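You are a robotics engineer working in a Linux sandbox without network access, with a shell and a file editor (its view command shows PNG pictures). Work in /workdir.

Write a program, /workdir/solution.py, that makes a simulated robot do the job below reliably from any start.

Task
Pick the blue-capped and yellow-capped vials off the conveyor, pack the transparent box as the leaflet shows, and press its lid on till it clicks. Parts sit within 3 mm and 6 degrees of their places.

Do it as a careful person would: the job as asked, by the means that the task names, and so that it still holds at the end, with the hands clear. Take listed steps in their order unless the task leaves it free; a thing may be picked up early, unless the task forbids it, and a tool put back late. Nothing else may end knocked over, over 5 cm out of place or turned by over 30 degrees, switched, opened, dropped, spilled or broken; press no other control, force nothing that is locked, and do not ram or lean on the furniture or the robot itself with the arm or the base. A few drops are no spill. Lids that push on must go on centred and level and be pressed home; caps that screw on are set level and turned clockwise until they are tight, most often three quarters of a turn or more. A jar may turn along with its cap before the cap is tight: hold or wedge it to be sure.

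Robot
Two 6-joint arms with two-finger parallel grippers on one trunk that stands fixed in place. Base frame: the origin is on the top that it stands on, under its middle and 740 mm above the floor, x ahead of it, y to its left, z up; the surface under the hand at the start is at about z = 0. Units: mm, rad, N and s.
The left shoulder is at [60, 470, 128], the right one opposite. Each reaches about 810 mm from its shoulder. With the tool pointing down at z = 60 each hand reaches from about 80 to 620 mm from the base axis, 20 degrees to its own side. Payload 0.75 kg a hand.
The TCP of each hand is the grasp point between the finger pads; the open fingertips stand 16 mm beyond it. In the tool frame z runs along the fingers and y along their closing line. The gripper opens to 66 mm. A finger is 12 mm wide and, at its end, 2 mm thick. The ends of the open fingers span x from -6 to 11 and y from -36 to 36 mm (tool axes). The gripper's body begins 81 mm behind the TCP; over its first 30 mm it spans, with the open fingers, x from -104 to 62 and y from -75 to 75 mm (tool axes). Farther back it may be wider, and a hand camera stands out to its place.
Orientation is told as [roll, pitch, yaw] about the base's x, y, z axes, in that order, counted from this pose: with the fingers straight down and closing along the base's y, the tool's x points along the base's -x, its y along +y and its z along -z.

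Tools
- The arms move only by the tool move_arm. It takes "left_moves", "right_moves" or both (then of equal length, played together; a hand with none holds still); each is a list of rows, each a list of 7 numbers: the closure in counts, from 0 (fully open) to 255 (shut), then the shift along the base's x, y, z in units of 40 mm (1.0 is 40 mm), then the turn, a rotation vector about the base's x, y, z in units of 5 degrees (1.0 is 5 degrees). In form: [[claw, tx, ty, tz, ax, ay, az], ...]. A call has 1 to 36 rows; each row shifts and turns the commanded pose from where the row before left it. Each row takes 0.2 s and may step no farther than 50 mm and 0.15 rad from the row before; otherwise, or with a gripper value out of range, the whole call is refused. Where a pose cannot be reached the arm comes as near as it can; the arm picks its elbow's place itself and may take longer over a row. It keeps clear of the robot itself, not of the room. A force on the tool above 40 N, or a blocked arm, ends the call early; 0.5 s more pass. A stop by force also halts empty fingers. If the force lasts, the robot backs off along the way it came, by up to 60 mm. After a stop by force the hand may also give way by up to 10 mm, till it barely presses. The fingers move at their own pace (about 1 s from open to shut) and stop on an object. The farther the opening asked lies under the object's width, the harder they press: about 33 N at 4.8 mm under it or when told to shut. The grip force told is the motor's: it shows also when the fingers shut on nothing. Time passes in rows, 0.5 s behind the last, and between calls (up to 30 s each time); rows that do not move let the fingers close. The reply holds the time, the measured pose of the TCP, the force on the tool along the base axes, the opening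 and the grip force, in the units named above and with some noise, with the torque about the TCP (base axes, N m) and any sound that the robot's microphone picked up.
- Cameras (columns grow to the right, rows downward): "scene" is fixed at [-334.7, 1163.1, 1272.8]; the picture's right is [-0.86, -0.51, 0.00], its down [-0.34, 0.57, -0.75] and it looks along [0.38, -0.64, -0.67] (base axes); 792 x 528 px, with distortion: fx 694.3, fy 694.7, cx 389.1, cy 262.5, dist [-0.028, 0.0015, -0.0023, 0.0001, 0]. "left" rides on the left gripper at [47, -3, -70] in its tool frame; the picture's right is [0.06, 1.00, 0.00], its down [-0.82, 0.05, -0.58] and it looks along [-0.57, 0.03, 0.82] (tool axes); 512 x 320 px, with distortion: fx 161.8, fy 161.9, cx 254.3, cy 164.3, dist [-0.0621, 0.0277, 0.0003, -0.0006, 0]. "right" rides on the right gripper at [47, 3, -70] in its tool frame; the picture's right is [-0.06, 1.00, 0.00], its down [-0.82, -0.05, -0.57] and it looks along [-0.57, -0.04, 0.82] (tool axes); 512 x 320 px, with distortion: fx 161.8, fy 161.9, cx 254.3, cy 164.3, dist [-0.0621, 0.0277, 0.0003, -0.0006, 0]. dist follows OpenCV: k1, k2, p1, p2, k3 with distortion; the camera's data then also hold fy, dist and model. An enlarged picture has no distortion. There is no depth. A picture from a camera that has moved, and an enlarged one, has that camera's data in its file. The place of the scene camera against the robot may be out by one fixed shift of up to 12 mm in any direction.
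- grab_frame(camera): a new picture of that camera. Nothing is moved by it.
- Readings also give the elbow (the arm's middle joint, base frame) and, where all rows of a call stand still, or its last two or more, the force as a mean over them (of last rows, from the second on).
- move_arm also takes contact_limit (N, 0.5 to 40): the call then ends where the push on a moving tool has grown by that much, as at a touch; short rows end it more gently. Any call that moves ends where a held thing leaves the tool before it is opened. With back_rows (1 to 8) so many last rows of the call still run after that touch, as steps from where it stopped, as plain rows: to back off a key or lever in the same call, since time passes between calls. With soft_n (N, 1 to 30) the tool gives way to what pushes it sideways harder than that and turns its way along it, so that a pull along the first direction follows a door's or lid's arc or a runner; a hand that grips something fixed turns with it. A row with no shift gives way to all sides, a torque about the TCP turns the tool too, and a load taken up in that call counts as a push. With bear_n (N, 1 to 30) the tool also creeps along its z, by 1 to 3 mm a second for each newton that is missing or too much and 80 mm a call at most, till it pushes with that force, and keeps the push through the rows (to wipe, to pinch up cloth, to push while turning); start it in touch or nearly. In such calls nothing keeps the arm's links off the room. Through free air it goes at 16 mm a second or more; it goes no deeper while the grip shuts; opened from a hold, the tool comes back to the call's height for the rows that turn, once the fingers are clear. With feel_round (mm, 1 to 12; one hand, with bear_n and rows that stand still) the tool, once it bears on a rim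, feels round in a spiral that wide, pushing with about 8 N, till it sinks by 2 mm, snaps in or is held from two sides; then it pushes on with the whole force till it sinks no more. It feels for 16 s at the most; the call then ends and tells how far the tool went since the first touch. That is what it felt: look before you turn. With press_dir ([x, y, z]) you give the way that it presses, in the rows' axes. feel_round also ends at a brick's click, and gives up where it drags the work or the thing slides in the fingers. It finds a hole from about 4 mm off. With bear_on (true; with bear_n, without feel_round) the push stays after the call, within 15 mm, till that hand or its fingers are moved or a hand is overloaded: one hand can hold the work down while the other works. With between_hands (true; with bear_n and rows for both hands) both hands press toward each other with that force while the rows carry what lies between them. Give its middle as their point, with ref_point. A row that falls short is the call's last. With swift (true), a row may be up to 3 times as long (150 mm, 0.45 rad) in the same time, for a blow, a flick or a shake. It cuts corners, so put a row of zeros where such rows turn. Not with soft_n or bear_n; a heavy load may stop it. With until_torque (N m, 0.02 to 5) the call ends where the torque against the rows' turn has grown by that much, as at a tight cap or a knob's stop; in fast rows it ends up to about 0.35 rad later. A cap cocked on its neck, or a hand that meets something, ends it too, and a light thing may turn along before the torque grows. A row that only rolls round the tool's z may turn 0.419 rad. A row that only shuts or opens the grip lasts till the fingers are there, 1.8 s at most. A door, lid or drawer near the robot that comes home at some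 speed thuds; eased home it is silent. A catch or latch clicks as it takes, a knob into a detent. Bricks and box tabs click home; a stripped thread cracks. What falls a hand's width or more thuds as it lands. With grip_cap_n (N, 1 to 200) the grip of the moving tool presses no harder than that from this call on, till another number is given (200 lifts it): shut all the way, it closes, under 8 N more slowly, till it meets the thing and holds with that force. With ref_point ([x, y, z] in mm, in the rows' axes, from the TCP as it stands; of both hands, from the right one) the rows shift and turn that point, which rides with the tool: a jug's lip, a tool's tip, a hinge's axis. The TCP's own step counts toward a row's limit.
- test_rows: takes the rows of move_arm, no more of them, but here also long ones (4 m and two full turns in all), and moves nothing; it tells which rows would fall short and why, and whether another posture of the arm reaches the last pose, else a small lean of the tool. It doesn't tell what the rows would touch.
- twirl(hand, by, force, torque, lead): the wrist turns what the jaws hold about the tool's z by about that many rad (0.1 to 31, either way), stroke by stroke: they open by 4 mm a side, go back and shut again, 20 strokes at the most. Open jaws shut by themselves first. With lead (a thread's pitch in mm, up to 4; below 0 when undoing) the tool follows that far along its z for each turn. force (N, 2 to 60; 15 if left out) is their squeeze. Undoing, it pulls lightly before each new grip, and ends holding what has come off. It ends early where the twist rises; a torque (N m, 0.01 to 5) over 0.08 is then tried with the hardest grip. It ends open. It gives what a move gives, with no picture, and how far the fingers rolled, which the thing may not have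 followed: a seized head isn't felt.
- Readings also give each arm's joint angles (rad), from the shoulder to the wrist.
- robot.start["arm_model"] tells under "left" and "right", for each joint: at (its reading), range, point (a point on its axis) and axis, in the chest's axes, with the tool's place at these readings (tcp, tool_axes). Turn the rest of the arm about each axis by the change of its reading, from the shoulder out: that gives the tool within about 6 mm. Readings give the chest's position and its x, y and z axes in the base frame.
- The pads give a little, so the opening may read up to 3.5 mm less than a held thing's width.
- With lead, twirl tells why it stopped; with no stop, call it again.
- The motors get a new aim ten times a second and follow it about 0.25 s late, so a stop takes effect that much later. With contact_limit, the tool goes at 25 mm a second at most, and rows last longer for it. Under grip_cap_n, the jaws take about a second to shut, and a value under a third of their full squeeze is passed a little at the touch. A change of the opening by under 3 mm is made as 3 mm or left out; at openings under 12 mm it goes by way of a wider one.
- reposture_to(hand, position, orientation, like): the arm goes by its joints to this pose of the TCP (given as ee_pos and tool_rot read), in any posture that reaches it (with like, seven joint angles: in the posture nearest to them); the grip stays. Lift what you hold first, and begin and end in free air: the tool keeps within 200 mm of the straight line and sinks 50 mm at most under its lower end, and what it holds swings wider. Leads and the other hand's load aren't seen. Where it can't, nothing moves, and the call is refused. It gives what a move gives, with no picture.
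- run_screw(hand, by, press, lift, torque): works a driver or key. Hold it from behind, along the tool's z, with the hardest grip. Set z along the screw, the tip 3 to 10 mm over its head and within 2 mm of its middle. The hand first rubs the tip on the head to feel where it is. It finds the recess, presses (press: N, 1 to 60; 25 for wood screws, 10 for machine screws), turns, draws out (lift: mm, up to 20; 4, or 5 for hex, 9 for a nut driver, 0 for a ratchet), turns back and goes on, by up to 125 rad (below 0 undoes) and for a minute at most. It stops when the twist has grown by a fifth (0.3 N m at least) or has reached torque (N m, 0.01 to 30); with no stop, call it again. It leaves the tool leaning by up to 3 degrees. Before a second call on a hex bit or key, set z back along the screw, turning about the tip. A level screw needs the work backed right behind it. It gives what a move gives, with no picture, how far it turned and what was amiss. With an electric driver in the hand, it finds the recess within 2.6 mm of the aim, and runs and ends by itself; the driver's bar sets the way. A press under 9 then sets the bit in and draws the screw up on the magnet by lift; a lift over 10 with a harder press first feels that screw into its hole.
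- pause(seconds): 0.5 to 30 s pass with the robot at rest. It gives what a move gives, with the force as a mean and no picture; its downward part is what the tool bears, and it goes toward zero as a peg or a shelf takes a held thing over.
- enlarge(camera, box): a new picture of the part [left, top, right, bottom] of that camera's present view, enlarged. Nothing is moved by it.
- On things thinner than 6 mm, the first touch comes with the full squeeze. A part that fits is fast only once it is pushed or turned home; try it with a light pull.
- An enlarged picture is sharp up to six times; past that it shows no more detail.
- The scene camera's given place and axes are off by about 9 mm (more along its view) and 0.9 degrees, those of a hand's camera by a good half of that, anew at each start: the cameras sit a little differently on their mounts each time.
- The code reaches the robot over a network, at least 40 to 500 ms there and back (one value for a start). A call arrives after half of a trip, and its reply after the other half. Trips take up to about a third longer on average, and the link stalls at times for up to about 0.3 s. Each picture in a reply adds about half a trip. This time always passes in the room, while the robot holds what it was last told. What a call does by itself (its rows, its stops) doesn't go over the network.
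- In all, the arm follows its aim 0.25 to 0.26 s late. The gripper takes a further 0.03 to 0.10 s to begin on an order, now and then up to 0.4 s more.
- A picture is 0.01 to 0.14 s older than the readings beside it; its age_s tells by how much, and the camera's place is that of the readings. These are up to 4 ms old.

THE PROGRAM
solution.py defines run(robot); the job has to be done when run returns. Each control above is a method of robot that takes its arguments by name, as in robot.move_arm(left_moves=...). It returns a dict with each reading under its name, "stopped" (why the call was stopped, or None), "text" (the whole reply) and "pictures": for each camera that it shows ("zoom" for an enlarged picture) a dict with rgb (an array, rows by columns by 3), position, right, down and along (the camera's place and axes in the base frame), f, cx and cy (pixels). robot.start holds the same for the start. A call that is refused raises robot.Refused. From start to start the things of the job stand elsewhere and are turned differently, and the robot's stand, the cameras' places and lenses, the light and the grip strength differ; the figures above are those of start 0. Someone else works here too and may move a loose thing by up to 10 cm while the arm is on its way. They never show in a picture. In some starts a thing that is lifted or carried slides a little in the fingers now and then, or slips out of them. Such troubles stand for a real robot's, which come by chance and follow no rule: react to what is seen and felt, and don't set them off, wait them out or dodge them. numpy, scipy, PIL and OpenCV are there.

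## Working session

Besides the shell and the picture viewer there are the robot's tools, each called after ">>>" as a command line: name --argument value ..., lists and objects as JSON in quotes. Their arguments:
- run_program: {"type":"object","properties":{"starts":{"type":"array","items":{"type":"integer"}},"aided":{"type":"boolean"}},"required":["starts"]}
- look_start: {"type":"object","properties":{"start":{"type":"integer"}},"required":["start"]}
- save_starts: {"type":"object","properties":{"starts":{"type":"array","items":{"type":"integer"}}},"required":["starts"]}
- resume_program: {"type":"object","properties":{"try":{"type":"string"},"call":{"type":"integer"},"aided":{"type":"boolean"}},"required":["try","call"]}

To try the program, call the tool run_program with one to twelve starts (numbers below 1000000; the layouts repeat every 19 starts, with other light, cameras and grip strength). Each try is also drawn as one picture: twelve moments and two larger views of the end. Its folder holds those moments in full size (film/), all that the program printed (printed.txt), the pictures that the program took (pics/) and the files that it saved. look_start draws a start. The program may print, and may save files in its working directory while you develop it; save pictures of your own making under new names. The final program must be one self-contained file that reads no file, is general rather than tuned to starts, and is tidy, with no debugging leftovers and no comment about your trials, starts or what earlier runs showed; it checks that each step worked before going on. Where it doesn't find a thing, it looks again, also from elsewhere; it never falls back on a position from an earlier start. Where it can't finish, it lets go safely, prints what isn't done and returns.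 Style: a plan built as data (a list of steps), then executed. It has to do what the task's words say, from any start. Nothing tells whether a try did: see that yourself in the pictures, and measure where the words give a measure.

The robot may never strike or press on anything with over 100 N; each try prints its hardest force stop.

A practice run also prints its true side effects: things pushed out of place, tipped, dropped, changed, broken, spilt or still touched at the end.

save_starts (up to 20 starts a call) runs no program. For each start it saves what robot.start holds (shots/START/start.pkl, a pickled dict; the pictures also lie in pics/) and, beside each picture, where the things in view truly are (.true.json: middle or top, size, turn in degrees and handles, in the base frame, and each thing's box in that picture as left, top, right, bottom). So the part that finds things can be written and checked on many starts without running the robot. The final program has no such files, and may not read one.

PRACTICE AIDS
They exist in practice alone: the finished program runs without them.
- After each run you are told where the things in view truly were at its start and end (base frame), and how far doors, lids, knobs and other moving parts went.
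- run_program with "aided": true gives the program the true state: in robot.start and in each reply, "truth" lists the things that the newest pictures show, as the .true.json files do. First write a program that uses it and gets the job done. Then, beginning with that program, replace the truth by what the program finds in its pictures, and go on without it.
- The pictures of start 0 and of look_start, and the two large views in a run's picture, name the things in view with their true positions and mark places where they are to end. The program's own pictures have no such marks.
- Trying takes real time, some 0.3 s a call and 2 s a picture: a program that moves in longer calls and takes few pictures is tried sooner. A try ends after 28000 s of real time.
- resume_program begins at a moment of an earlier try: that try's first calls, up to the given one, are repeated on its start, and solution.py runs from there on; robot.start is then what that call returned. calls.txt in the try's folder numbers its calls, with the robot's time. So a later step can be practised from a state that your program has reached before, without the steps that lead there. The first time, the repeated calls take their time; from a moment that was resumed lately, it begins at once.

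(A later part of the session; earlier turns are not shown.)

```bash
cd /workdir && cat mk.sh && wc -l src/*.py && cat src/00_head.py src/10_geometry.py src/20_arm.py
```

```text
#!/bin/bash
# mk.sh [extra dev file]: development build with the recorder
cat src/*.py $1 dev/hook.py > solution.py
   23 src/00_head.py
   72 src/10_geometry.py
  242 src/20_arm.py
  233 src/30_vision.py
  208 src/40_parts.py
  274 src/50_bench.py
  233 src/60_hands.py
  176 src/70_job.py
   34 src/90_plan.py
 1495 total
"""Packs the sample vial box: insert, yellow vials, blue vials, desiccant, lid.

The arms' readings are off by several degrees, so each arm first calibrates itself on the
white insert and goes on refining that with every later look.  Each part is measured just
before it is gripped, again in the fingers over its place, and once more after release.
Lengths are in mm and angles in rad; poses are 4 x 4 matrices in the base frame.
"""
from collections import namedtuple
from dataclasses import dataclass

import cv2
import numpy as np
from scipy.ndimage import map_coordinates
from scipy.optimize import least_squares, linear_sum_assignment
from scipy.spatial.transform import Rotation

DEG = np.pi / 180
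X, Y, Z = np.eye(3)


class Trouble(Exception):
    """A step did not work out."""


# ---------------------------------------------------------------- geometry

def turn(vector):
    return cv2.Rodrigues(np.array(vector, float))[0]


def frame(position=(0, 0, 0), rotation=np.eye(3)):
    pose = np.eye(4)
    pose[:3, :3], pose[:3, 3] = rotation, position
    return pose


def flat(x, y, z, yaw=0.0):
    return frame((x, y, z), turn(Z * yaw))


def twist(vector):
    return frame(vector[:3], turn(vector[3:]))


def untwist(pose):
    return np.concatenate([pose[..., :3, 3], Rotation.from_matrix(pose[..., :3, :3]).as_rotvec()], -1)


def inv(pose):
    return np.linalg.inv(pose)


def carry(pose, points):
    return np.asarray(points, float) @ np.swapaxes(pose[..., :3, :3], -1, -2) + (
        pose[..., None, :3, 3] if pose.ndim > 2 else pose[:3, 3])


def shifted(pose, shift):
    return frame(shift) @ pose


def gap(start, goal):
    """Shift and rotation vector, in base axes, that lead from one pose to the other."""
    rotation = goal[..., :3, :3] @ np.swapaxes(start[..., :3, :3], -1, -2)
    return np.concatenate([goal[..., :3, 3] - start[..., :3, 3], Rotation.from_matrix(rotation).as_rotvec()], -1)


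def wrap(angle, period=2 * np.pi):
    return (angle + period / 2) % period - period / 2


def heading(pose):
    return np.arctan2(pose[1, 0], pose[0, 0])


def tilt(pose):
    return np.arccos(np.clip(pose[2, 2], -1, 1))


def norm(vector):
    return np.linalg.norm(vector, axis=-1)


def spokes(angles):
    angles = np.asarray(angles, float)
    return np.stack([np.cos(angles), np.sin(angles), np.zeros_like(angles)], -1)


DOWN = np.diag([-1.0, 1.0, -1.0])


def attitude(yaw, lean=0.0, roll=0.0):
    """Tool axes: fingers down, their tips swung by lean towards the direction yaw."""
    return turn(Z * yaw) @ turn(-Y * lean) @ turn(X * roll) @ DOWN


# ---------------------------------------------------------------- arms

JOINTS = [0, 1, 3, 4, 5, 6]
PLAY = np.array([0.12, 0.75, 0.4, 0.1, 0.15, 0.1]) * DEG     # how far friction lets each joint trail
WRIST = np.array([0.0, 0.0, -200.0])                         # in the tool frame
FULL_OPENING = 66.0
TIP = 16.0                                                   # the fingertips lie this far beyond the TCP
PINCH = frame((2.5, 0.0, TIP - 7))                           # amid the part of the pads that grips
# Spread of an arm's unknowns: joint offsets, camera mount, give under gravity, footing on the bench.
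SPREAD = np.r_[np.full(6, 2 * DEG), 4, 4, 7, np.full(3, 0.6 * DEG), np.full(4, 0.3 * DEG / 300),
               2, 2, 2, 0.5 * DEG, 0.5 * DEG]


def finger_span(z):
    """A finger's lowest and highest tool x, and its thickness, at tool z."""
    back = np.clip(TIP - z, 0, None)
    return -2 - 0.42 * back, 9.5 + 0.24 * back, np.minimum(2 + 0.36 * back, 24)


def camera_pose(picture):
    axes = np.array([picture['right'], picture['down'], picture['along']]).T
    return frame(picture['position'], Rotation.from_matrix(axes).as_matrix())


class Arm:
    """One arm: its calibrated kinematics and moves that allow for the joints' friction."""

    def __init__(self, robot, side):
        self.robot, self.side = robot, side
        start, model = robot.start, robot.start['arm_model'][side]
        chest = frame(start['chest position'])
        points = carry(chest, np.array(model['point'])[JOINTS])
        axes = np.array(model['axis'])[JOINTS]
        self.screws = np.zeros((6, 4, 4))
        for screw, point, axis in zip(self.screws, points, axes / norm(axes)[:, None]):
            screw[:3, :3] = np.cross(np.eye(3), axis)
            screw[:3, 3] = np.cross(point, axis)
        self.rest = np.array(model['at'])[JOINTS]
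        self.limits = np.array(model['range'])[JOINTS]
        self.limits[[2, 4], 0] = 0.12           # neither the elbow nor the wrist is to be straightened
        self.rest_tool = chest @ frame(model['tcp'], Rotation.from_matrix(np.array(model['tool_axes']).T).as_matrix())
        self.shoulder = points[1]
        self.sign = np.sign(self.shoulder[1])
        self.errors = np.zeros(len(SPREAD))
        self.lead = np.zeros(6)                 # how far each joint's aim lies ahead of the joint
        self.claw = 0.0
        self.calibrated = False
        self.heard = ''
        self.load = None                        # the thing in the fingers, with its pose in the tool frame
        self.read(start)
        self.mount = inv(self.reading) @ camera_pose(start['pictures'][side])
        self.mountings = [np.c_[np.diag([10, 0.4, 0.4, 0.4]), [10, 0, 0, 0]]]
        self.wide = View(start['pictures'][side], self)

    def forward(self, angles):
        pose = np.eye(4)
        for screw, angle in zip(self.screws, np.moveaxis(angles - self.rest, -1, 0)):
            angle = np.asarray(angle)[..., None, None]
            pose = pose @ (np.eye(4) + np.sin(angle) * screw + (1 - np.cos(angle)) * (screw @ screw))
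        return pose @ self.rest_tool

    def levers(self, angles):
        """How much the hand rises per radian of the four joints that bear its weight."""
        nudged = self.forward(angles[..., None, :] + np.vstack([np.zeros(6), np.eye(6)[1:5] * 1e-4]))
        heights = nudged[..., 2, 3] + nudged[..., 2, 2] * WRIST[2] / 2
        return (heights[..., 1:] - heights[..., :1]) / 1e-4

    def tool_at(self, angles, errors=None, levers=None):
        """Where the tool truly is when the motors read these angles."""
        errors = self.errors if errors is None else errors
        true = angles + errors[:6]
        true[..., 1:5] -= errors[12:16] * (self.levers(angles) if levers is None else levers)
        foot = self.shoulder * [1, 1, 0]
        return frame(foot + errors[16:19], turn([*errors[19:21], 0])) @ frame(-foot) @ self.forward(true)

    def lens(self, errors=None):
        """The camera's pose in the tool frame."""
        return self.mount @ twist((self.errors if errors is None else errors)[6:12])

    @property
    def tool(self):
        return self.tool_at(self.angles)

    @staticmethod
    def rates(model, angles):
        """A model's pose at these angles and its Jacobian."""
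        poses = model(angles + np.vstack([np.zeros(6), np.eye(6) * 1e-5]))
        return poses[0], gap(poses[:1], poses[1:]).T / 1e-5

    def solve(self, model, goal, angles, rounds=6):
        scale = np.r_[1, 1, 1, 200, 200, 200][:, None]
        for _ in range(rounds):
            pose, rates = self.rates(model, angles)
            rates, miss = rates * scale, gap(pose, goal) * scale[:, 0]
            if norm(miss) < 1e-3:
                break
            angles = angles + np.linalg.solve(rates.T @ rates + 20 * np.eye(6), rates.T @ miss)
        return angles

    def blend(self, angles, pose):
        """The joint angles that best agree with noisy readings of themselves and of the tool's pose."""
        model, rates = self.rates(self.forward, angles)
        weights = 1 / np.repeat([0.12, 0.05 * DEG], 3)
        rates = rates * weights[:, None]
        return angles + np.linalg.solve(rates.T @ rates + np.eye(6) / (0.04 * DEG) ** 2, rates.T @ (gap(model, pose) * weights))

    def read(self, reply):
        key = self.side + '_'
        rotation = Rotation.from_euler('xyz', reply[key + 'tool_rot']).as_matrix() @ DOWN
        self.reading = frame(reply[key + 'ee_pos'], rotation)
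        self.angles = self.blend(np.array(reply[key + 'joint angles'])[JOINTS], self.reading)
        self.width = reply[key + 'gripper_width']
        self.force = np.array(reply[key + 'ft_force'])
        self.heard += str(reply.get('heard') or '')

    def read_camera(self, told):
        """Takes a picture's pose as a newer reading.  How far out the camera sits, and the one
        shift by which these poses are off, are worked out from all pictures so far."""
        usual = np.array([47.25, -2.8 * self.sign, -70.0])
        self.mountings.append(np.c_[self.reading[:3, :3] @ usual, np.eye(3), (told - self.reading)[:3, 3]])
        rows = np.vstack(self.mountings)
        scale, *shift = np.linalg.lstsq(rows[:, :4], rows[:, 4], rcond=None)[0]
        self.mount[:3, 3] = scale * usual
        angles = self.solve(self.forward, inv(frame(shift)) @ told @ inv(self.mount), self.angles)
        self.lead, self.angles = self.lead + self.angles - angles, angles

    def bearing(self, point):
        return np.arctan2(point[1] - self.shoulder[1], point[0] - self.shoulder[0])

    def route(self, start, goal, pace):
        """Poses from start to goal on an arc round the shoulder that does not wind up the wrist."""
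        def polar(pose):
            offset, bearing = pose[:3, 3] - self.shoulder, self.bearing(pose[:3, 3])
            yaw = np.arctan2(-pose[0, 1], pose[1, 1])
            lean = untwist(frame(rotation=turn(-Z * yaw) @ pose[:3, :3] @ DOWN))[3:]
            return np.r_[bearing, norm(offset[:2]), offset[2], wrap(yaw - bearing), lean]

        def poses(count):
            return np.array([frame(self.shoulder + radius * spokes(bearing) + height * Z,
                                   turn(Z * (bearing + yaw)) @ turn(lean) @ DOWN)
                             for bearing, radius, height, yaw, *lean in np.linspace(*ends, count + 1)])

        ends = polar(start), polar(goal)
        coarse = poses(8)
        steps = gap(coarse[:-1], coarse[1:])
        longest = max(norm(steps[:, :3]).max() / pace, norm(steps[:, 3:]).max() / min(0.12, pace / 100))
        return poses(max(1, int(np.ceil(8 * longest))))

    def send(self, steps, **options):
        """Plays steps (shift and rotation vector each); returns why the arm stopped, or None."""
        rows = [[self.claw, *map(float, step[:3] / 40), *map(float, step[3:] / (5 * DEG))] for step in steps]
        for first in range(0, len(rows), 36):
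            reply = self.robot.move_arm(**{self.side + '_moves': rows[first:first + 36]}, **options)
            self.read(reply)
            if reply['stopped']:
                return reply['stopped']
        return None

    def follow(self, trail, touching=False):
        """Takes the joints through these angles, aiming each past them by its play."""
        aims, lead, resting = [self.angles + self.lead], np.clip(self.lead, -PLAY, PLAY), self.angles
        for angles in trail:
            moving = np.abs(angles - resting) > 0.02 * DEG
            lead = np.where(moving, np.sign(angles - resting) * PLAY, lead)
            if len(aims) == 1:
                aims.append(resting + lead)
            aims.append(angles + lead)
            resting = np.where(moving, angles, resting)
        poses, before, steps = self.forward(np.array(aims)), self.angles, []
        for step in gap(poses[:-1], poses[1:]):
            count = int(max(norm(step[:3]) / 48, norm(step[3:]) / 0.145)) + 1
            steps += [step / count] * count
        stopped = self.send([*steps, np.zeros(6)])
        if stopped:
            self.lead = np.zeros(6)
            raise Trouble(f'the {self.side} arm was {stopped.split(";")[0]}')
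        self.lead = aims[-1] - self.angles
        if not touching:
            self.lead = np.where(np.abs(self.angles - before) > 0.3 * DEG, lead, np.clip(self.lead, -PLAY, PLAY))

    def trail(self, goals, pace):
        """The joint angles on the way through these true poses, or None if the arm cannot take it."""
        trail, start = [self.angles], self.tool
        for goal in goals:
            for pose in self.route(start, goal, pace)[1:]:
                angles = self.solve(self.tool_at, pose, trail[-1], 4)
                beyond = np.abs(angles - self.limits.mean(1)) - np.ptp(self.limits, axis=1) / 2 + 0.02
                if (beyond > 0).any() or np.abs(angles - trail[-1]).max() > 0.6:
                    return None
                trail.append(angles)
            trail.append(trail[-1])
            start = goal
        return trail[1:-1]

    def move(self, *goals, pace=36.0, touching=False):
        trail = self.trail(goals, pace)
        if trail is None:
            raise Trouble(f'the {self.side} arm cannot reach there')
        self.follow(trail, touching)

    def pull_up(self, height, pace=14.0):
        """Straight up if the joints allow it, else as straight as they do."""
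        trail = self.trail([shifted(self.tool, Z * height)], pace)
        if trail is None:
            self.send([np.r_[Z * pace, 0, 0, 0]] * int(height / pace + 1))
        else:
            self.follow(trail)

    def nudge(self, goal, point, pace=4.0, touching=False):
        """A small exact move of a point of the tool.  The shoulder has too much play to turn
        back by a little, so the tool tilts slightly instead."""
        pose, rates = self.rates(lambda angles: self.tool_at(angles) @ frame(point), self.angles)
        miss = gap(pose, goal @ frame(point))
        step = np.linalg.solve(rates, miss)
        if step[1] * self.lead[1] < 0.5 * abs(step[1]) * PLAY[1] and abs(step[1]) < 0.5 * DEG:
            weights = np.array([10, 10, 2, 2 / DEG, 2 / DEG, 10 / DEG])
            others = [0, 2, 3, 4, 5]
            step = np.zeros(6)
            step[others] = np.linalg.lstsq(rates[:, others] * weights[:, None], miss * weights, rcond=None)[0]
        count = int(max(norm(miss[:3]) / pace, norm(miss[3:]) / (2 * DEG))) + 1
        self.follow(self.angles + np.linspace(0, 1, count + 1)[1:, None] * step, touching)

    def set_opening(self, width):
        """Sets the opening that the next move will ask for."""
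        self.claw = float(np.clip(255 * (1 - width / FULL_OPENING), 0, 255))

    def grip(self, width):
        """Opens or shuts the fingers and waits till they rest."""
        self.set_opening(width)
        for _ in range(4):
            before = self.width
            self.send(np.zeros((3, 6)))
            if abs(self.width - width) < 0.6 or abs(self.width - before) < 0.3:
                break


def astride(height, yaw, lean):
    """The tool pose astride an upright axis at the origin, with the fingertips down to this height."""
    axes = attitude(yaw, lean)
    corners = np.array([[x, 0, TIP] for x in finger_span(TIP)[:2]]) - PINCH[:3, 3]
    return frame(Z * (height - (corners @ axes[2]).min()), axes) @ inv(PINCH)
```

```bash
cd /workdir && cat src/30_vision.py src/40_parts.py
```

```text
# ---------------------------------------------------------------- vision

CLEAR_VIEW = np.array([-np.sin(7 * DEG), 0, np.cos(7 * DEG)])    # tool axes: amid what the fingers leave free

# Points on a thing's edges: the edge's direction, the direction in which the picture's layer
# falls off, the layer (see View.layer) and, for thin bright lines rather than steps, their width.
Edges = namedtuple('Edges', 'points along falling layer width')
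Fit = namedtuple('Fit', 'pose covariance share count')
Post = namedtuple('Post', 'pose radius height')


class View:
    """A picture and the camera that took it."""

    def __init__(self, picture, arm):
        self.rgb = np.asarray(picture['rgb'], np.float32)
        self.focal = np.array([picture['f'], picture.get('fy', picture['f'])])
        self.centre = np.array([picture['cx'], picture['cy']])
        self.dist = picture.get('dist', np.zeros(5))
        arm.read_camera(camera_pose(picture))
        self.arm, self.angles, self.opening, self.layers = arm, arm.angles, arm.width, {}

    @property
    def pose(self):
        return self.arm.tool_at(self.angles) @ self.arm.lens()

    def pixels(self, points):
        """Pixels of points given in the camera's frame."""
        depth = np.maximum(points[..., 2], 1e-3)
        x, y = np.clip(points[..., 0] / depth, -3, 3), np.clip(points[..., 1] / depth, -3, 3)
        k1, k2, p1, p2, k3 = self.dist
        r2 = x * x + y * y
        radial = 1 + r2 * (k1 + r2 * (k2 + r2 * k3))
        return self.centre + self.focal * np.stack([x * radial + 2 * p1 * x * y + p2 * (r2 + 2 * x * x),
                                                    y * radial + 2 * p2 * x * y + p1 * (r2 + 2 * y * y)], -1)

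    def shows(self, points):
        """Which of these points (camera frame) are in the picture and not behind the fingers."""
        pixels = self.pixels(points)
        shown = (points[..., 2] > 20) & np.all((pixels > 3) & (pixels < np.array(self.rgb.shape[1::-1]) - 4), -1)
        lens, margin = self.arm.lens(), 2.5
        rays = points @ lens[:3, :3].T
        for z in np.linspace(-45, TIP + margin, 12):
            part = (z - lens[2, 3]) / np.maximum(rays[..., 2], 1e-3)
            x, y = lens[0, 3] + part * rays[..., 0], lens[1, 3] + part * rays[..., 1]
            shown &= ~((part < 1) & (x < finger_span(z)[1] + margin) & (np.abs(y) > self.opening / 2 - margin))
        return shown

    def layer(self, name):
        if name not in self.layers:
            self.layers[name] = self.make_layer(name)
        return self.layers[name]

    def make_layer(self, name):
        red, green, blue = cv2.split(cv2.GaussianBlur(self.rgb, (0, 0), 0.6))
        grey = (red + green + blue) / 3
        if name == 'grey':
            return grey
        if name == 'bluer':
            return blue - red
        if name == 'redder':
            return red - blue
        if name in ('lines', 'blue lines'):
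            source = grey if name == 'lines' else blue - red
            return np.minimum(cv2.morphologyEx(source, cv2.MORPH_TOPHAT, np.ones((5, 5), np.uint8)), 20) / 20
        tints = {'blue': np.minimum(green - red, blue - green) * 1.5,
                 'yellow': np.minimum(green, red) - blue - np.maximum(red - green, 0),
                 'orange': np.minimum(red - green, 1.5 * (green - blue)) * 1.5 - np.maximum(green - blue, 0) * 0.5,
                 'red': red - green - 1.5 * np.abs(green - blue)}
        return np.clip(tints[name] / (grey + 30) * 2.5 - 0.25, 0, 1)

    def plan(self, name, middle, reach, height, cell):
        """A layer as it would lie on a level plane (rows along y), and where the picture shows it."""
        ticks = np.arange(-round(reach / cell), round(reach / cell) + 1) * cell
        x, y = np.meshgrid(middle[0] + ticks, middle[1] + ticks)
        points = carry(inv(self.pose), np.stack([x, y, np.full_like(x, height)], -1))
        pixels = self.pixels(points).astype(np.float32)
        return cv2.remap(self.layer(name), pixels, None, cv2.INTER_LINEAR), self.shows(points)


def edges(points, along, falling, layer, width=0.0):
    points = np.reshape(points, (-1, 3))
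    return Edges(points, np.broadcast_to(along, points.shape), np.broadcast_to(falling, points.shape),
                 np.full(len(points), layer, 'U8'), np.full(len(points), width))


def joined(*groups):
    return Edges(*(np.concatenate(field) for field in zip(*groups)))


def arc(middle, radius, angles, layer, falling):
    """Part of a level circle; falling is +1 outward, -1 inward, or a direction."""
    out = spokes(angles)
    return edges(middle + radius * out, np.cross(Z, out), out * falling if np.isscalar(falling) else falling, layer)


def rectangle(length, breadth, height, layer, width=0.0, count=36):
    """A level rectangle of these half sizes; the layer falls off outward."""
    run = np.linspace(-0.93, 0.93, count)[:, None]
    return joined(*(edges(out * far * side + along * run * half + Z * height, along, out * side, layer, width)
                    for out, far, along, half in ((X, length, Y, breadth), (Y, breadth, X, length)) for side in (-1, 1)))


def behind(posts, eye, points):
    """Which points are hidden from the eye by one of these cylinders."""
    hidden = np.zeros(len(points), bool)
    for pose, radius, height in posts:
        start, ends = carry(inv(pose), eye), carry(inv(pose), points)
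        rays = ends - start
        fall = np.minimum(rays[:, 2], -1e-6)
        enter, leave = np.clip((height - start[2]) / fall, 0, 1), np.clip(-start[2] / fall, 0, 1)
        part = np.clip(-(rays[:, :2] @ start[:2]) / (norm(rays[:, :2]) ** 2 + 1e-9), enter, leave)
        hidden |= (leave > enter + 1e-4) & (norm(start[:2] + part[:, None] * rays[:, :2]) < radius)
    return hidden


def trace(view, pose, outline, reach):
    """Looks across each edge, within reach pixels; gives the pixels found, their normals, and where it found any."""
    points = carry(pose, outline.points)
    pixels = view.pixels(points)
    along = view.pixels(carry(pose, outline.points + 0.1 * outline.along)) - pixels
    along /= norm(along)[:, None] + 1e-9
    across = along[:, ::-1] * [1, -1]
    across *= np.where(np.sum(across * (view.pixels(carry(pose, outline.points + 0.1 * outline.falling)) - pixels), 1)
                       < 0, -1, 1)[:, None]
    offsets = np.arange(-reach, reach + 0.01, 0.25)
    span = np.where(outline.width > 0, np.maximum(1.8, outline.width * view.focal[0] / points[:, 2]), 0.75)

    def profile(shift):
        values = np.zeros((len(points), len(offsets)))
        for name in set(outline.layer):
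            rows = outline.layer == name
            spots = pixels[rows, None] + (offsets + shift[rows, None])[..., None] * across[rows, None]
            for slide in (-1, 0, 1):
                at = spots + slide * along[rows, None]
                values[rows] += map_coordinates(view.layer(name), [at[..., 1], at[..., 0]], order=1, mode='nearest') / 3
        return values

    inside, outside = profile(-span), profile(span)
    strength = inside - outside
    if outline.width.any():
        middle = (profile(-span / 4) + profile(span / 4)) / 2
        strength = np.where(outline.width[:, None] > 0, middle - np.maximum(inside, outside), strength)
    best = np.argmax(strength * (1 - 0.3 * (offsets / reach) ** 2), 1)
    peak = strength[np.arange(len(best)), best]
    weights = np.clip(strength - 0.6 * peak[:, None], 0, None) * (np.abs(offsets - offsets[best, None]) < 2.1) + 1e-9
    found = (peak > np.where(outline.width > 0, 3, 6)) & (best > 0) & (best < len(offsets) - 1)
    return pixels + across * (weights @ offsets / weights.sum(1))[:, None], across, found


def reaches(view, pose, distance):
    """How many pixels to search, round by round, for a thing that may be this far from a pose."""
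    pixels = distance * view.focal[0] / norm(view.pose[:3, 3] - pose[:3, 3])
    return [max(3, pixels), max(3, 0.55 * pixels), 3, 2, 2]


def fit(view, outline, guess, doubt, searches, pivot=None, posts=()):
    """Fits a thing's edges to the picture.  outline(eye) gives the edges seen from a point in the
    thing's frame; doubt is the guess's spread as a twist about pivot (the camera if left out)."""
    camera = view.pose
    pivot = np.eye(4) if pivot is None else inv(camera) @ pivot
    local, change = inv(pivot) @ inv(camera) @ guess, np.zeros(6)
    doubt = np.repeat(doubt, 6 // len(doubt)) * np.repeat([1, DEG], 3)
    for reach in searches:
        pose = pivot @ twist(change) @ local
        seen = outline(inv(pose)[:3, 3])
        points = carry(pose, seen.points)
        shown = view.shows(points) & ~behind(posts, camera[:3, 3], carry(camera, points))
        if shown.sum() < 12:
            return Fit(guess, np.diag(doubt ** 2), 0.0, 0)
        seen = Edges(*(field[shown] for field in seen))
        pixels, across, found = trace(view, pose, seen, reach)
        slack = max(0.35, reach / 7)
        for _ in range(4):
            trials = np.array([pivot @ twist(change + step) @ local for step in np.vstack([np.zeros(6), np.diag(doubt * 1e-3)])])
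            misses = np.sum((view.pixels(carry(trials, seen.points)) - pixels) * across, -1)
            rates = (misses[1:] - misses[0]).T * 1e3
            weights = found / (1 + (misses[0] / slack) ** 2) / (3 * slack) ** 2
            information = rates.T @ (rates * weights[:, None]) + np.eye(6)
            change -= doubt * np.linalg.solve(information, rates.T @ (weights * misses[0]) + change / doubt)
    good = found & (np.abs(misses[0]) < 0.8)
    return Fit(camera @ pivot @ twist(change) @ local, np.linalg.inv(information) * np.outer(doubt, doubt),
               good.mean(), int(good.sum()))


def shove(view, outline, guess, reach, posts=()):
    """Of the poses within reach of a guess on its own level, the one whose edges show best."""
    camera = view.pose
    seen = outline(carry(inv(guess), camera[:3, 3]))
    points = carry(guess, seen.points)
    shown = view.shows(carry(inv(camera), points)) & ~behind(posts, camera[:3, 3], points)
    shifts = ring(0, reach, 0.4)
    sides = [view.pixels(carry(inv(camera), points[shown] + side * seen.falling[shown] @ guess[:3, :3].T + shifts[:, None]))
             for side in (-0.6, 0.6)]
    bright, dark = (map_coordinates(view.layer('grey'), [at[..., 1], at[..., 0]], order=1, mode='nearest') for at in sides)
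    score = np.clip((bright - dark) / (bright + dark + 1), -0.03, 0.2).sum(1)
    return shifted(guess, shifts[np.argmax(score * (1 - 0.2 * (norm(shifts) / reach) ** 2))])


def match(layers, middle, cell, yaws, scales=(1.0,), count=3):
    """Slides a pattern over plans; layers are (plan, points, weight).  Gives the best (score, x, y, yaw, scale)."""
    best, which = np.full(layers[0][0].shape, -np.inf), np.zeros(layers[0][0].shape, int)
    options = [(yaw, scale) for yaw in yaws for scale in scales]
    for index, (yaw, scale) in enumerate(options):
        score = 0
        for plan, points, weight in layers:
            cells = np.round(points @ turn(Z * yaw).T * scale / cell).astype(int)[:, :2]
            half = np.abs(cells).max()
            kernel = np.zeros((2 * half + 1,) * 2, np.float32)
            np.add.at(kernel, (cells[:, 1] + half, cells[:, 0] + half), weight / len(cells))
            score = score + cv2.filter2D(np.float32(plan), -1, kernel, borderType=cv2.BORDER_CONSTANT)
        which[score > best], best = index, np.maximum(best, score)
    rows, columns = np.nonzero(best >= cv2.dilate(np.float32(best), np.ones((int(24 / cell) | 1,) * 2, np.uint8)) - 1e-7)
    half = len(best) // 2
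    return [(best[row, column], middle[0] + (column - half) * cell, middle[1] + (row - half) * cell, *options[which[row, column]])
            for row, column in sorted(zip(rows, columns), key=lambda at: -best[at])[:count]]


def patch(length, breadth, step):
    x, y = np.meshgrid(np.arange(-length, length + 0.01, step), np.arange(-breadth, breadth + 0.01, step))
    return np.stack([x.ravel(), y.ravel(), np.zeros(x.size)], -1)


def border(length, breadth):
    return np.array([(length * x, breadth * y, 0) for run in np.linspace(-1, 1, 16) for side in (-1, 1)
                     for x, y in ((run, side), (side, run))])


def ring(inner, outer, step):
    points = patch(np.ceil(outer / step) * step, np.ceil(outer / step) * step, step)
    return points[(norm(points) >= inner) & (norm(points) <= outer)]



# ---------------------------------------------------------------- the parts: their shapes and how they are found

Block = namedtuple('Block', 'pose length breadth radius top')      # an upright prism with rounded corners
ROUND = np.linspace(0, 2 * np.pi, 24, endpoint=False)
BELT = 50.0                                                        # height of the conveyor


def level(pose):
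    return flat(*pose[:3, 3], heading(pose))


def pick_out(outline, keep):
    return Edges(*(field[keep] for field in outline))


class Part:
    """A sort of thing.  Its frame lies amid its foot; lengths and breadths are half sizes."""
    yaws = ROUND                # the tool's yaws, from the part's length, at which it can be gripped
    turns = (0.0, np.pi)        # the turns that leave it the same
    doubt = (8, 8, 3, 1, 1, 3)  # how well spot() places it, in mm and degrees
    least = 60                  # so many points of its outline must be found
    lean, zoom = 0.0, 1.0       # the best lean of the tool, and the best enlargement of pictures, at close quarters
    cant = 8 * DEG              # how much it may tilt on its way into its seat
    bite, drop = 4.5, 5.0       # so deep it must be to count as in, and from so high it may be left to settle
    margin = 14.0               # how much wider than the part the fingers open to take it

    def locate(self, view, middle, reach, floor=0.0, posts=()):
        """Good fits of such parts round a point, best first."""
        fits = [fit(view, self.outline, guess, self.doubt, reaches(view, guess, 6), guess, posts)
                for guess in self.spot(view, middle, reach, floor)]
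        return sorted((found for found in fits if self.trusts(found)), key=lambda found: -found.count)

    def trusts(self, found):
        return found.share > 0.7 and found.count >= self.least

    def turned_like(self, pose, other):
        """Of the poses that look the same as this one, the nearest to the other."""
        return min((pose @ flat(0, 0, 0, turned) for turned in self.turns), key=lambda pose: abs(wrap(heading(pose) - heading(other))))


class Insert(Part):
    name, length, breadth, slab, height = 'insert', 111.45, 66.4, 19.0, 38.0
    width, tips, sink = 30.0, (22.0,), 58.0     # what is gripped, how low the fingertips go, how deep it is seated
    cant, bite, drop = 3 * DEG, 2.5, 10.0
    holes = np.array([[along, across, 0.0] for across in (0, -41, 41) for along in (-86, -45, 45, 86)])
    hull = border(length, breadth)

    def openings(self, eye, angles=np.linspace(0, 2 * np.pi, 48, endpoint=False), *more):
        top = joined(*(arc(hole + Z * self.slab, 12.87, angles, 'grey', -1) for hole in self.holes), *more)
        hidden = behind([Post(np.eye(4), self.width / 2 + 1, self.height + 1)], eye, top.points)
        return joined(pick_out(top, ~hidden), arc(Z * self.height, 10.6, angles, 'grey', -1))

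    def outline(self, eye):
        return self.openings(eye, ROUND, rectangle(self.length, self.breadth, self.slab, 'grey'))

    def blocks(self, pose):
        return [Block(level(pose), self.length, self.breadth, 0, pose[2, 3] + self.slab),
                Block(level(pose), 0, 0, self.width / 2, pose[2, 3] + self.height)]

    def spot(self, view, middle, reach, floor, yaws=np.arange(0, 180, 6) * DEG):
        """Likely poses: a bright slab with dark holes."""
        plan, shown = view.plan('grey', middle, reach + 130, floor + self.slab, 4.0)
        plan = np.log(np.clip(plan, 60, 255)) * shown
        plan -= cv2.GaussianBlur(plan, (0, 0), 4) / (cv2.GaussianBlur(np.float32(shown), (0, 0), 4) + 1e-3)
        plan = np.clip(plan, -0.15, 0.15) / 0.15 * shown
        slab = patch(108, 64, 4)
        nearest = norm(slab[:, None] - self.holes).min(1)
        layers = [(plan, slab[nearest < 10], -1.0), (plan, slab[(nearest > 15) & (nearest < 24)], 1.0)]
        eye = view.pose[:3, 3]
        return [frame(eye + (np.array([x, y, floor + self.slab]) - eye) / scale - Z * self.slab, turn(Z * yaw))
                for score, x, y, yaw, scale in match(layers, middle, 4.0, yaws, (0.92, 1.0, 1.08)) if score > 0.35]

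    def locate(self, view, middle, reach, floor=0.0, posts=()):
        """As for any part, but it also works with a camera that is not yet calibrated."""
        fits = [fit(view, self.outline, guess, (15, 5), reaches(view, guess, 10), guess, posts)
                for guess in self.spot(view, middle, reach, floor)]
        return sorted((found for found in fits if found.share > 0.85 and found.count > 120 and tilt(found.pose) < 12 * DEG),
                      key=lambda found: -found.count)


class Box(Part):
    name, length, breadth, floor, height = 'box', 116.0, 71.0, 4.0, 62.0
    rim, foot = (114.5, 69.5, 62.0), (112.8, 67.9, 4.4)            # the bright lines along its edges

    def mouth(self, eye):
        return rectangle(*self.rim, 'grey', 3.0)

    def outline(self, eye):
        foot = rectangle(*self.foot, 'grey', 2.5)
        return joined(self.mouth(eye), pick_out(foot, np.sum((eye - foot.points) * foot.falling, 1) < -10))

    def blocks(self, pose):
        return [Block(level(pose) @ frame(out * side * (far - 1.5)), *size, 0, self.height) for side in (-1, 1)
                for out, far, size in ((X, self.length, (1.5, self.breadth)), (Y, self.breadth, (self.length, 1.5)))]

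    def spot(self, view, middle, reach, floor):
        """Likely poses: two bright rectangles, one above the other, between four black corner blocks."""
        rim, foot = (np.multiply(*view.plan('lines', middle, reach + 150, size[2], 3.0)) for size in (self.rim, self.foot))
        grey, shown = view.plan('grey', middle, reach + 150, 8.0, 3.0)
        dark = np.clip(1 - grey / np.median(grey[shown]), -0.1, 0.4) / 0.4 * shown if shown.any() else 0 * grey
        corners = np.vstack([(points + place) * [i, j, 0] for i in (-1, 1) for j in (-1, 1)
                             for points, place in ((patch(3, 12, 3), (124, 62, 0)), (patch(9, 3, 3), (104, 79, 0)))])
        sides = rectangle(124, 79, 0, '').points
        layers = [(rim, rectangle(*self.rim, '').points, 1.0), (foot, rectangle(*self.foot, '').points, 1.0),
                  (foot, patch(100, 55, 5), -1.0), (dark, corners, 0.7),
                  (dark, sides[(np.abs(sides[:, 0]) < 80) | (np.abs(sides[:, 1]) < 35)], -0.7)]
        return [flat(x, y, floor, yaw) for _, x, y, yaw, _ in match(layers, middle, 3.0, np.arange(0, 180, 2) * DEG)]


class Lid(Part):
    name, length, breadth, plate, height = 'lid', 116.0, 71.0, 10.4, 31.0
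    width, tips, sink = 14.0, (14.0,), 6.0
    yaws = ROUND[[0, 12]]
    least, cant, bite, drop = 30, 2 * DEG, 1.5, 4.5
    rim, handle = (114.7, 69.3, 8.2), (27.5, 6.7, 30.4)            # the blue line round it, and its blue bar
    hull = border(length, breadth)

    def outline(self, eye):
        top, foot = (rectangle(*size, 'bluer', count=14) for size in (self.handle, (27.0, 6.0, self.plate)))
        facing = np.sum((eye - top.points) * top.falling, 1) > 0
        return joined(rectangle(*self.rim, 'bluer', 2.5), pick_out(top, ~facing), pick_out(foot, facing))

    def blocks(self, pose):
        return [Block(level(pose), self.length, self.breadth, 0, pose[2, 3] + self.plate),
                Block(level(pose), *self.handle[:2], 0, pose[2, 3] + self.height)]

    def spot(self, view, middle, reach, floor):
        """Likely poses: a blue bar in the middle of a blue rectangle."""
        bar = np.multiply(*view.plan('blue', middle, reach + 140, floor + self.height - 3, 3.0))
        rim = np.multiply(*view.plan('blue lines', middle, reach + 140, floor + self.rim[2], 3.0))
        layers = [(bar, patch(21, 3, 3), 1.0), (bar, ring(45, 60, 3), -2.0),
                  (rim, rectangle(*self.rim, '').points, 1.5), (rim, ring(40, 60, 3), -1.5)]
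        return [flat(x, y, floor, yaw) for score, x, y, yaw, _ in match(layers, middle, 3.0, np.arange(0, 180, 2) * DEG)
                if score > 0.6]


class Round(Part):
    """A small cylinder with a coloured top."""
    turns = ROUND
    doubt = (4, 4, 2, 0.7, 0.7, 0.01)
    least = 30
    lean, zoom = 12 * DEG, 2.0

    def __init__(self, name, colour):
        self.name, self.colour = name, colour
        self.layer = 'bluer' if colour == 'blue' else 'redder'
        self.hull = self.width / 2 * spokes(ROUND[::3])

    def trusts(self, found):
        return found.share > 0.5 and found.count >= self.least

    def sides(self, eye):
        """The angles round the axis that face the eye, those that do not, and the two between them."""
        towards = np.arctan2(eye[1], eye[0])
        half = np.arccos(min(1.0, self.width / 2 / (norm(eye[:2]) + 1e-9)))
        angles = np.linspace(-np.pi, np.pi, 72, endpoint=False)
        return (towards + angles[np.abs(angles) < half - 0.1], towards + angles[np.abs(angles) >= half],
                [towards - half, towards + half] if half > 0 else [])

    def blocks(self, pose):
        return [Block(level(pose), 0, 0, self.width / 2, pose[2, 3] + self.height)]

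    def spot(self, view, middle, reach, floor):
        """Likely places: discs of its colour at the height of its top."""
        plan = np.multiply(*view.plan(self.colour, middle, reach + 25, floor + self.height - 1, 2.0))
        layers = [(plan, ring(0, self.width / 2 - 2.5, 2), 1.0), (plan, ring(16, 20, 2), -0.7)]
        return [flat(x, y, floor) for score, x, y, _, _ in match(layers, middle, 2.0, [0.0], count=12)
                if score > 0.4 and np.abs(np.subtract((x, y), middle[:2])).max() <= reach]


class Vial(Round):
    height, width, tips, sink = 48.0, 24.0, (29.0, 32.0, 35.0), 16.0
    shape = (47.6, 11.05, 43.4, 11.15, 28.0, 22.0, 12.15)

    def outline(self, eye):
        near, far, _ = self.sides(eye)
        p = self.shape
        band = joined(arc(Z * p[4], p[6], near, self.layer, Z), arc(Z * p[5], p[6], near, self.layer, -Z))
        hidden = behind([Post(frame(Z * 39), p[3] + 1.5, 9)], eye, band.points)
        return joined(arc(Z * p[0], p[1], far, self.layer, 1), arc(Z * p[2], p[3], near, self.layer, 1), pick_out(band, ~hidden))


class Canister(Round):
    height, width, tips, sink = 32.0, 19.4, (21.5, 24.0), 20.0
    margin = 9.0
    shape = (31.3, 9.65, 1.3, 9.55)

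    def outline(self, eye):
        near, far, between = self.sides(eye)
        p = self.shape
        flanks = [edges(self.width / 2 * out + np.linspace(3, 29, 14)[:, None] * Z, Z, out, self.layer) for out in spokes(between)]
        return joined(arc(Z * p[0], p[1], far, self.layer, 1), arc(Z * p[2], p[3], near, self.layer, 1), *flanks)


INSERT, BOX, LID, DESICCANT = Insert(), Box(), Lid(), Canister('desiccant', 'orange')
YELLOW, BLUE, RED = VIALS = [Vial(f'{colour}-capped vial', colour) for colour in ('yellow', 'blue', 'red')]


@dataclass(eq=False)
class Thing:
    kind: Part
    pose: np.ndarray

    @property
    def place(self):
        return self.pose[:3, 3]
```

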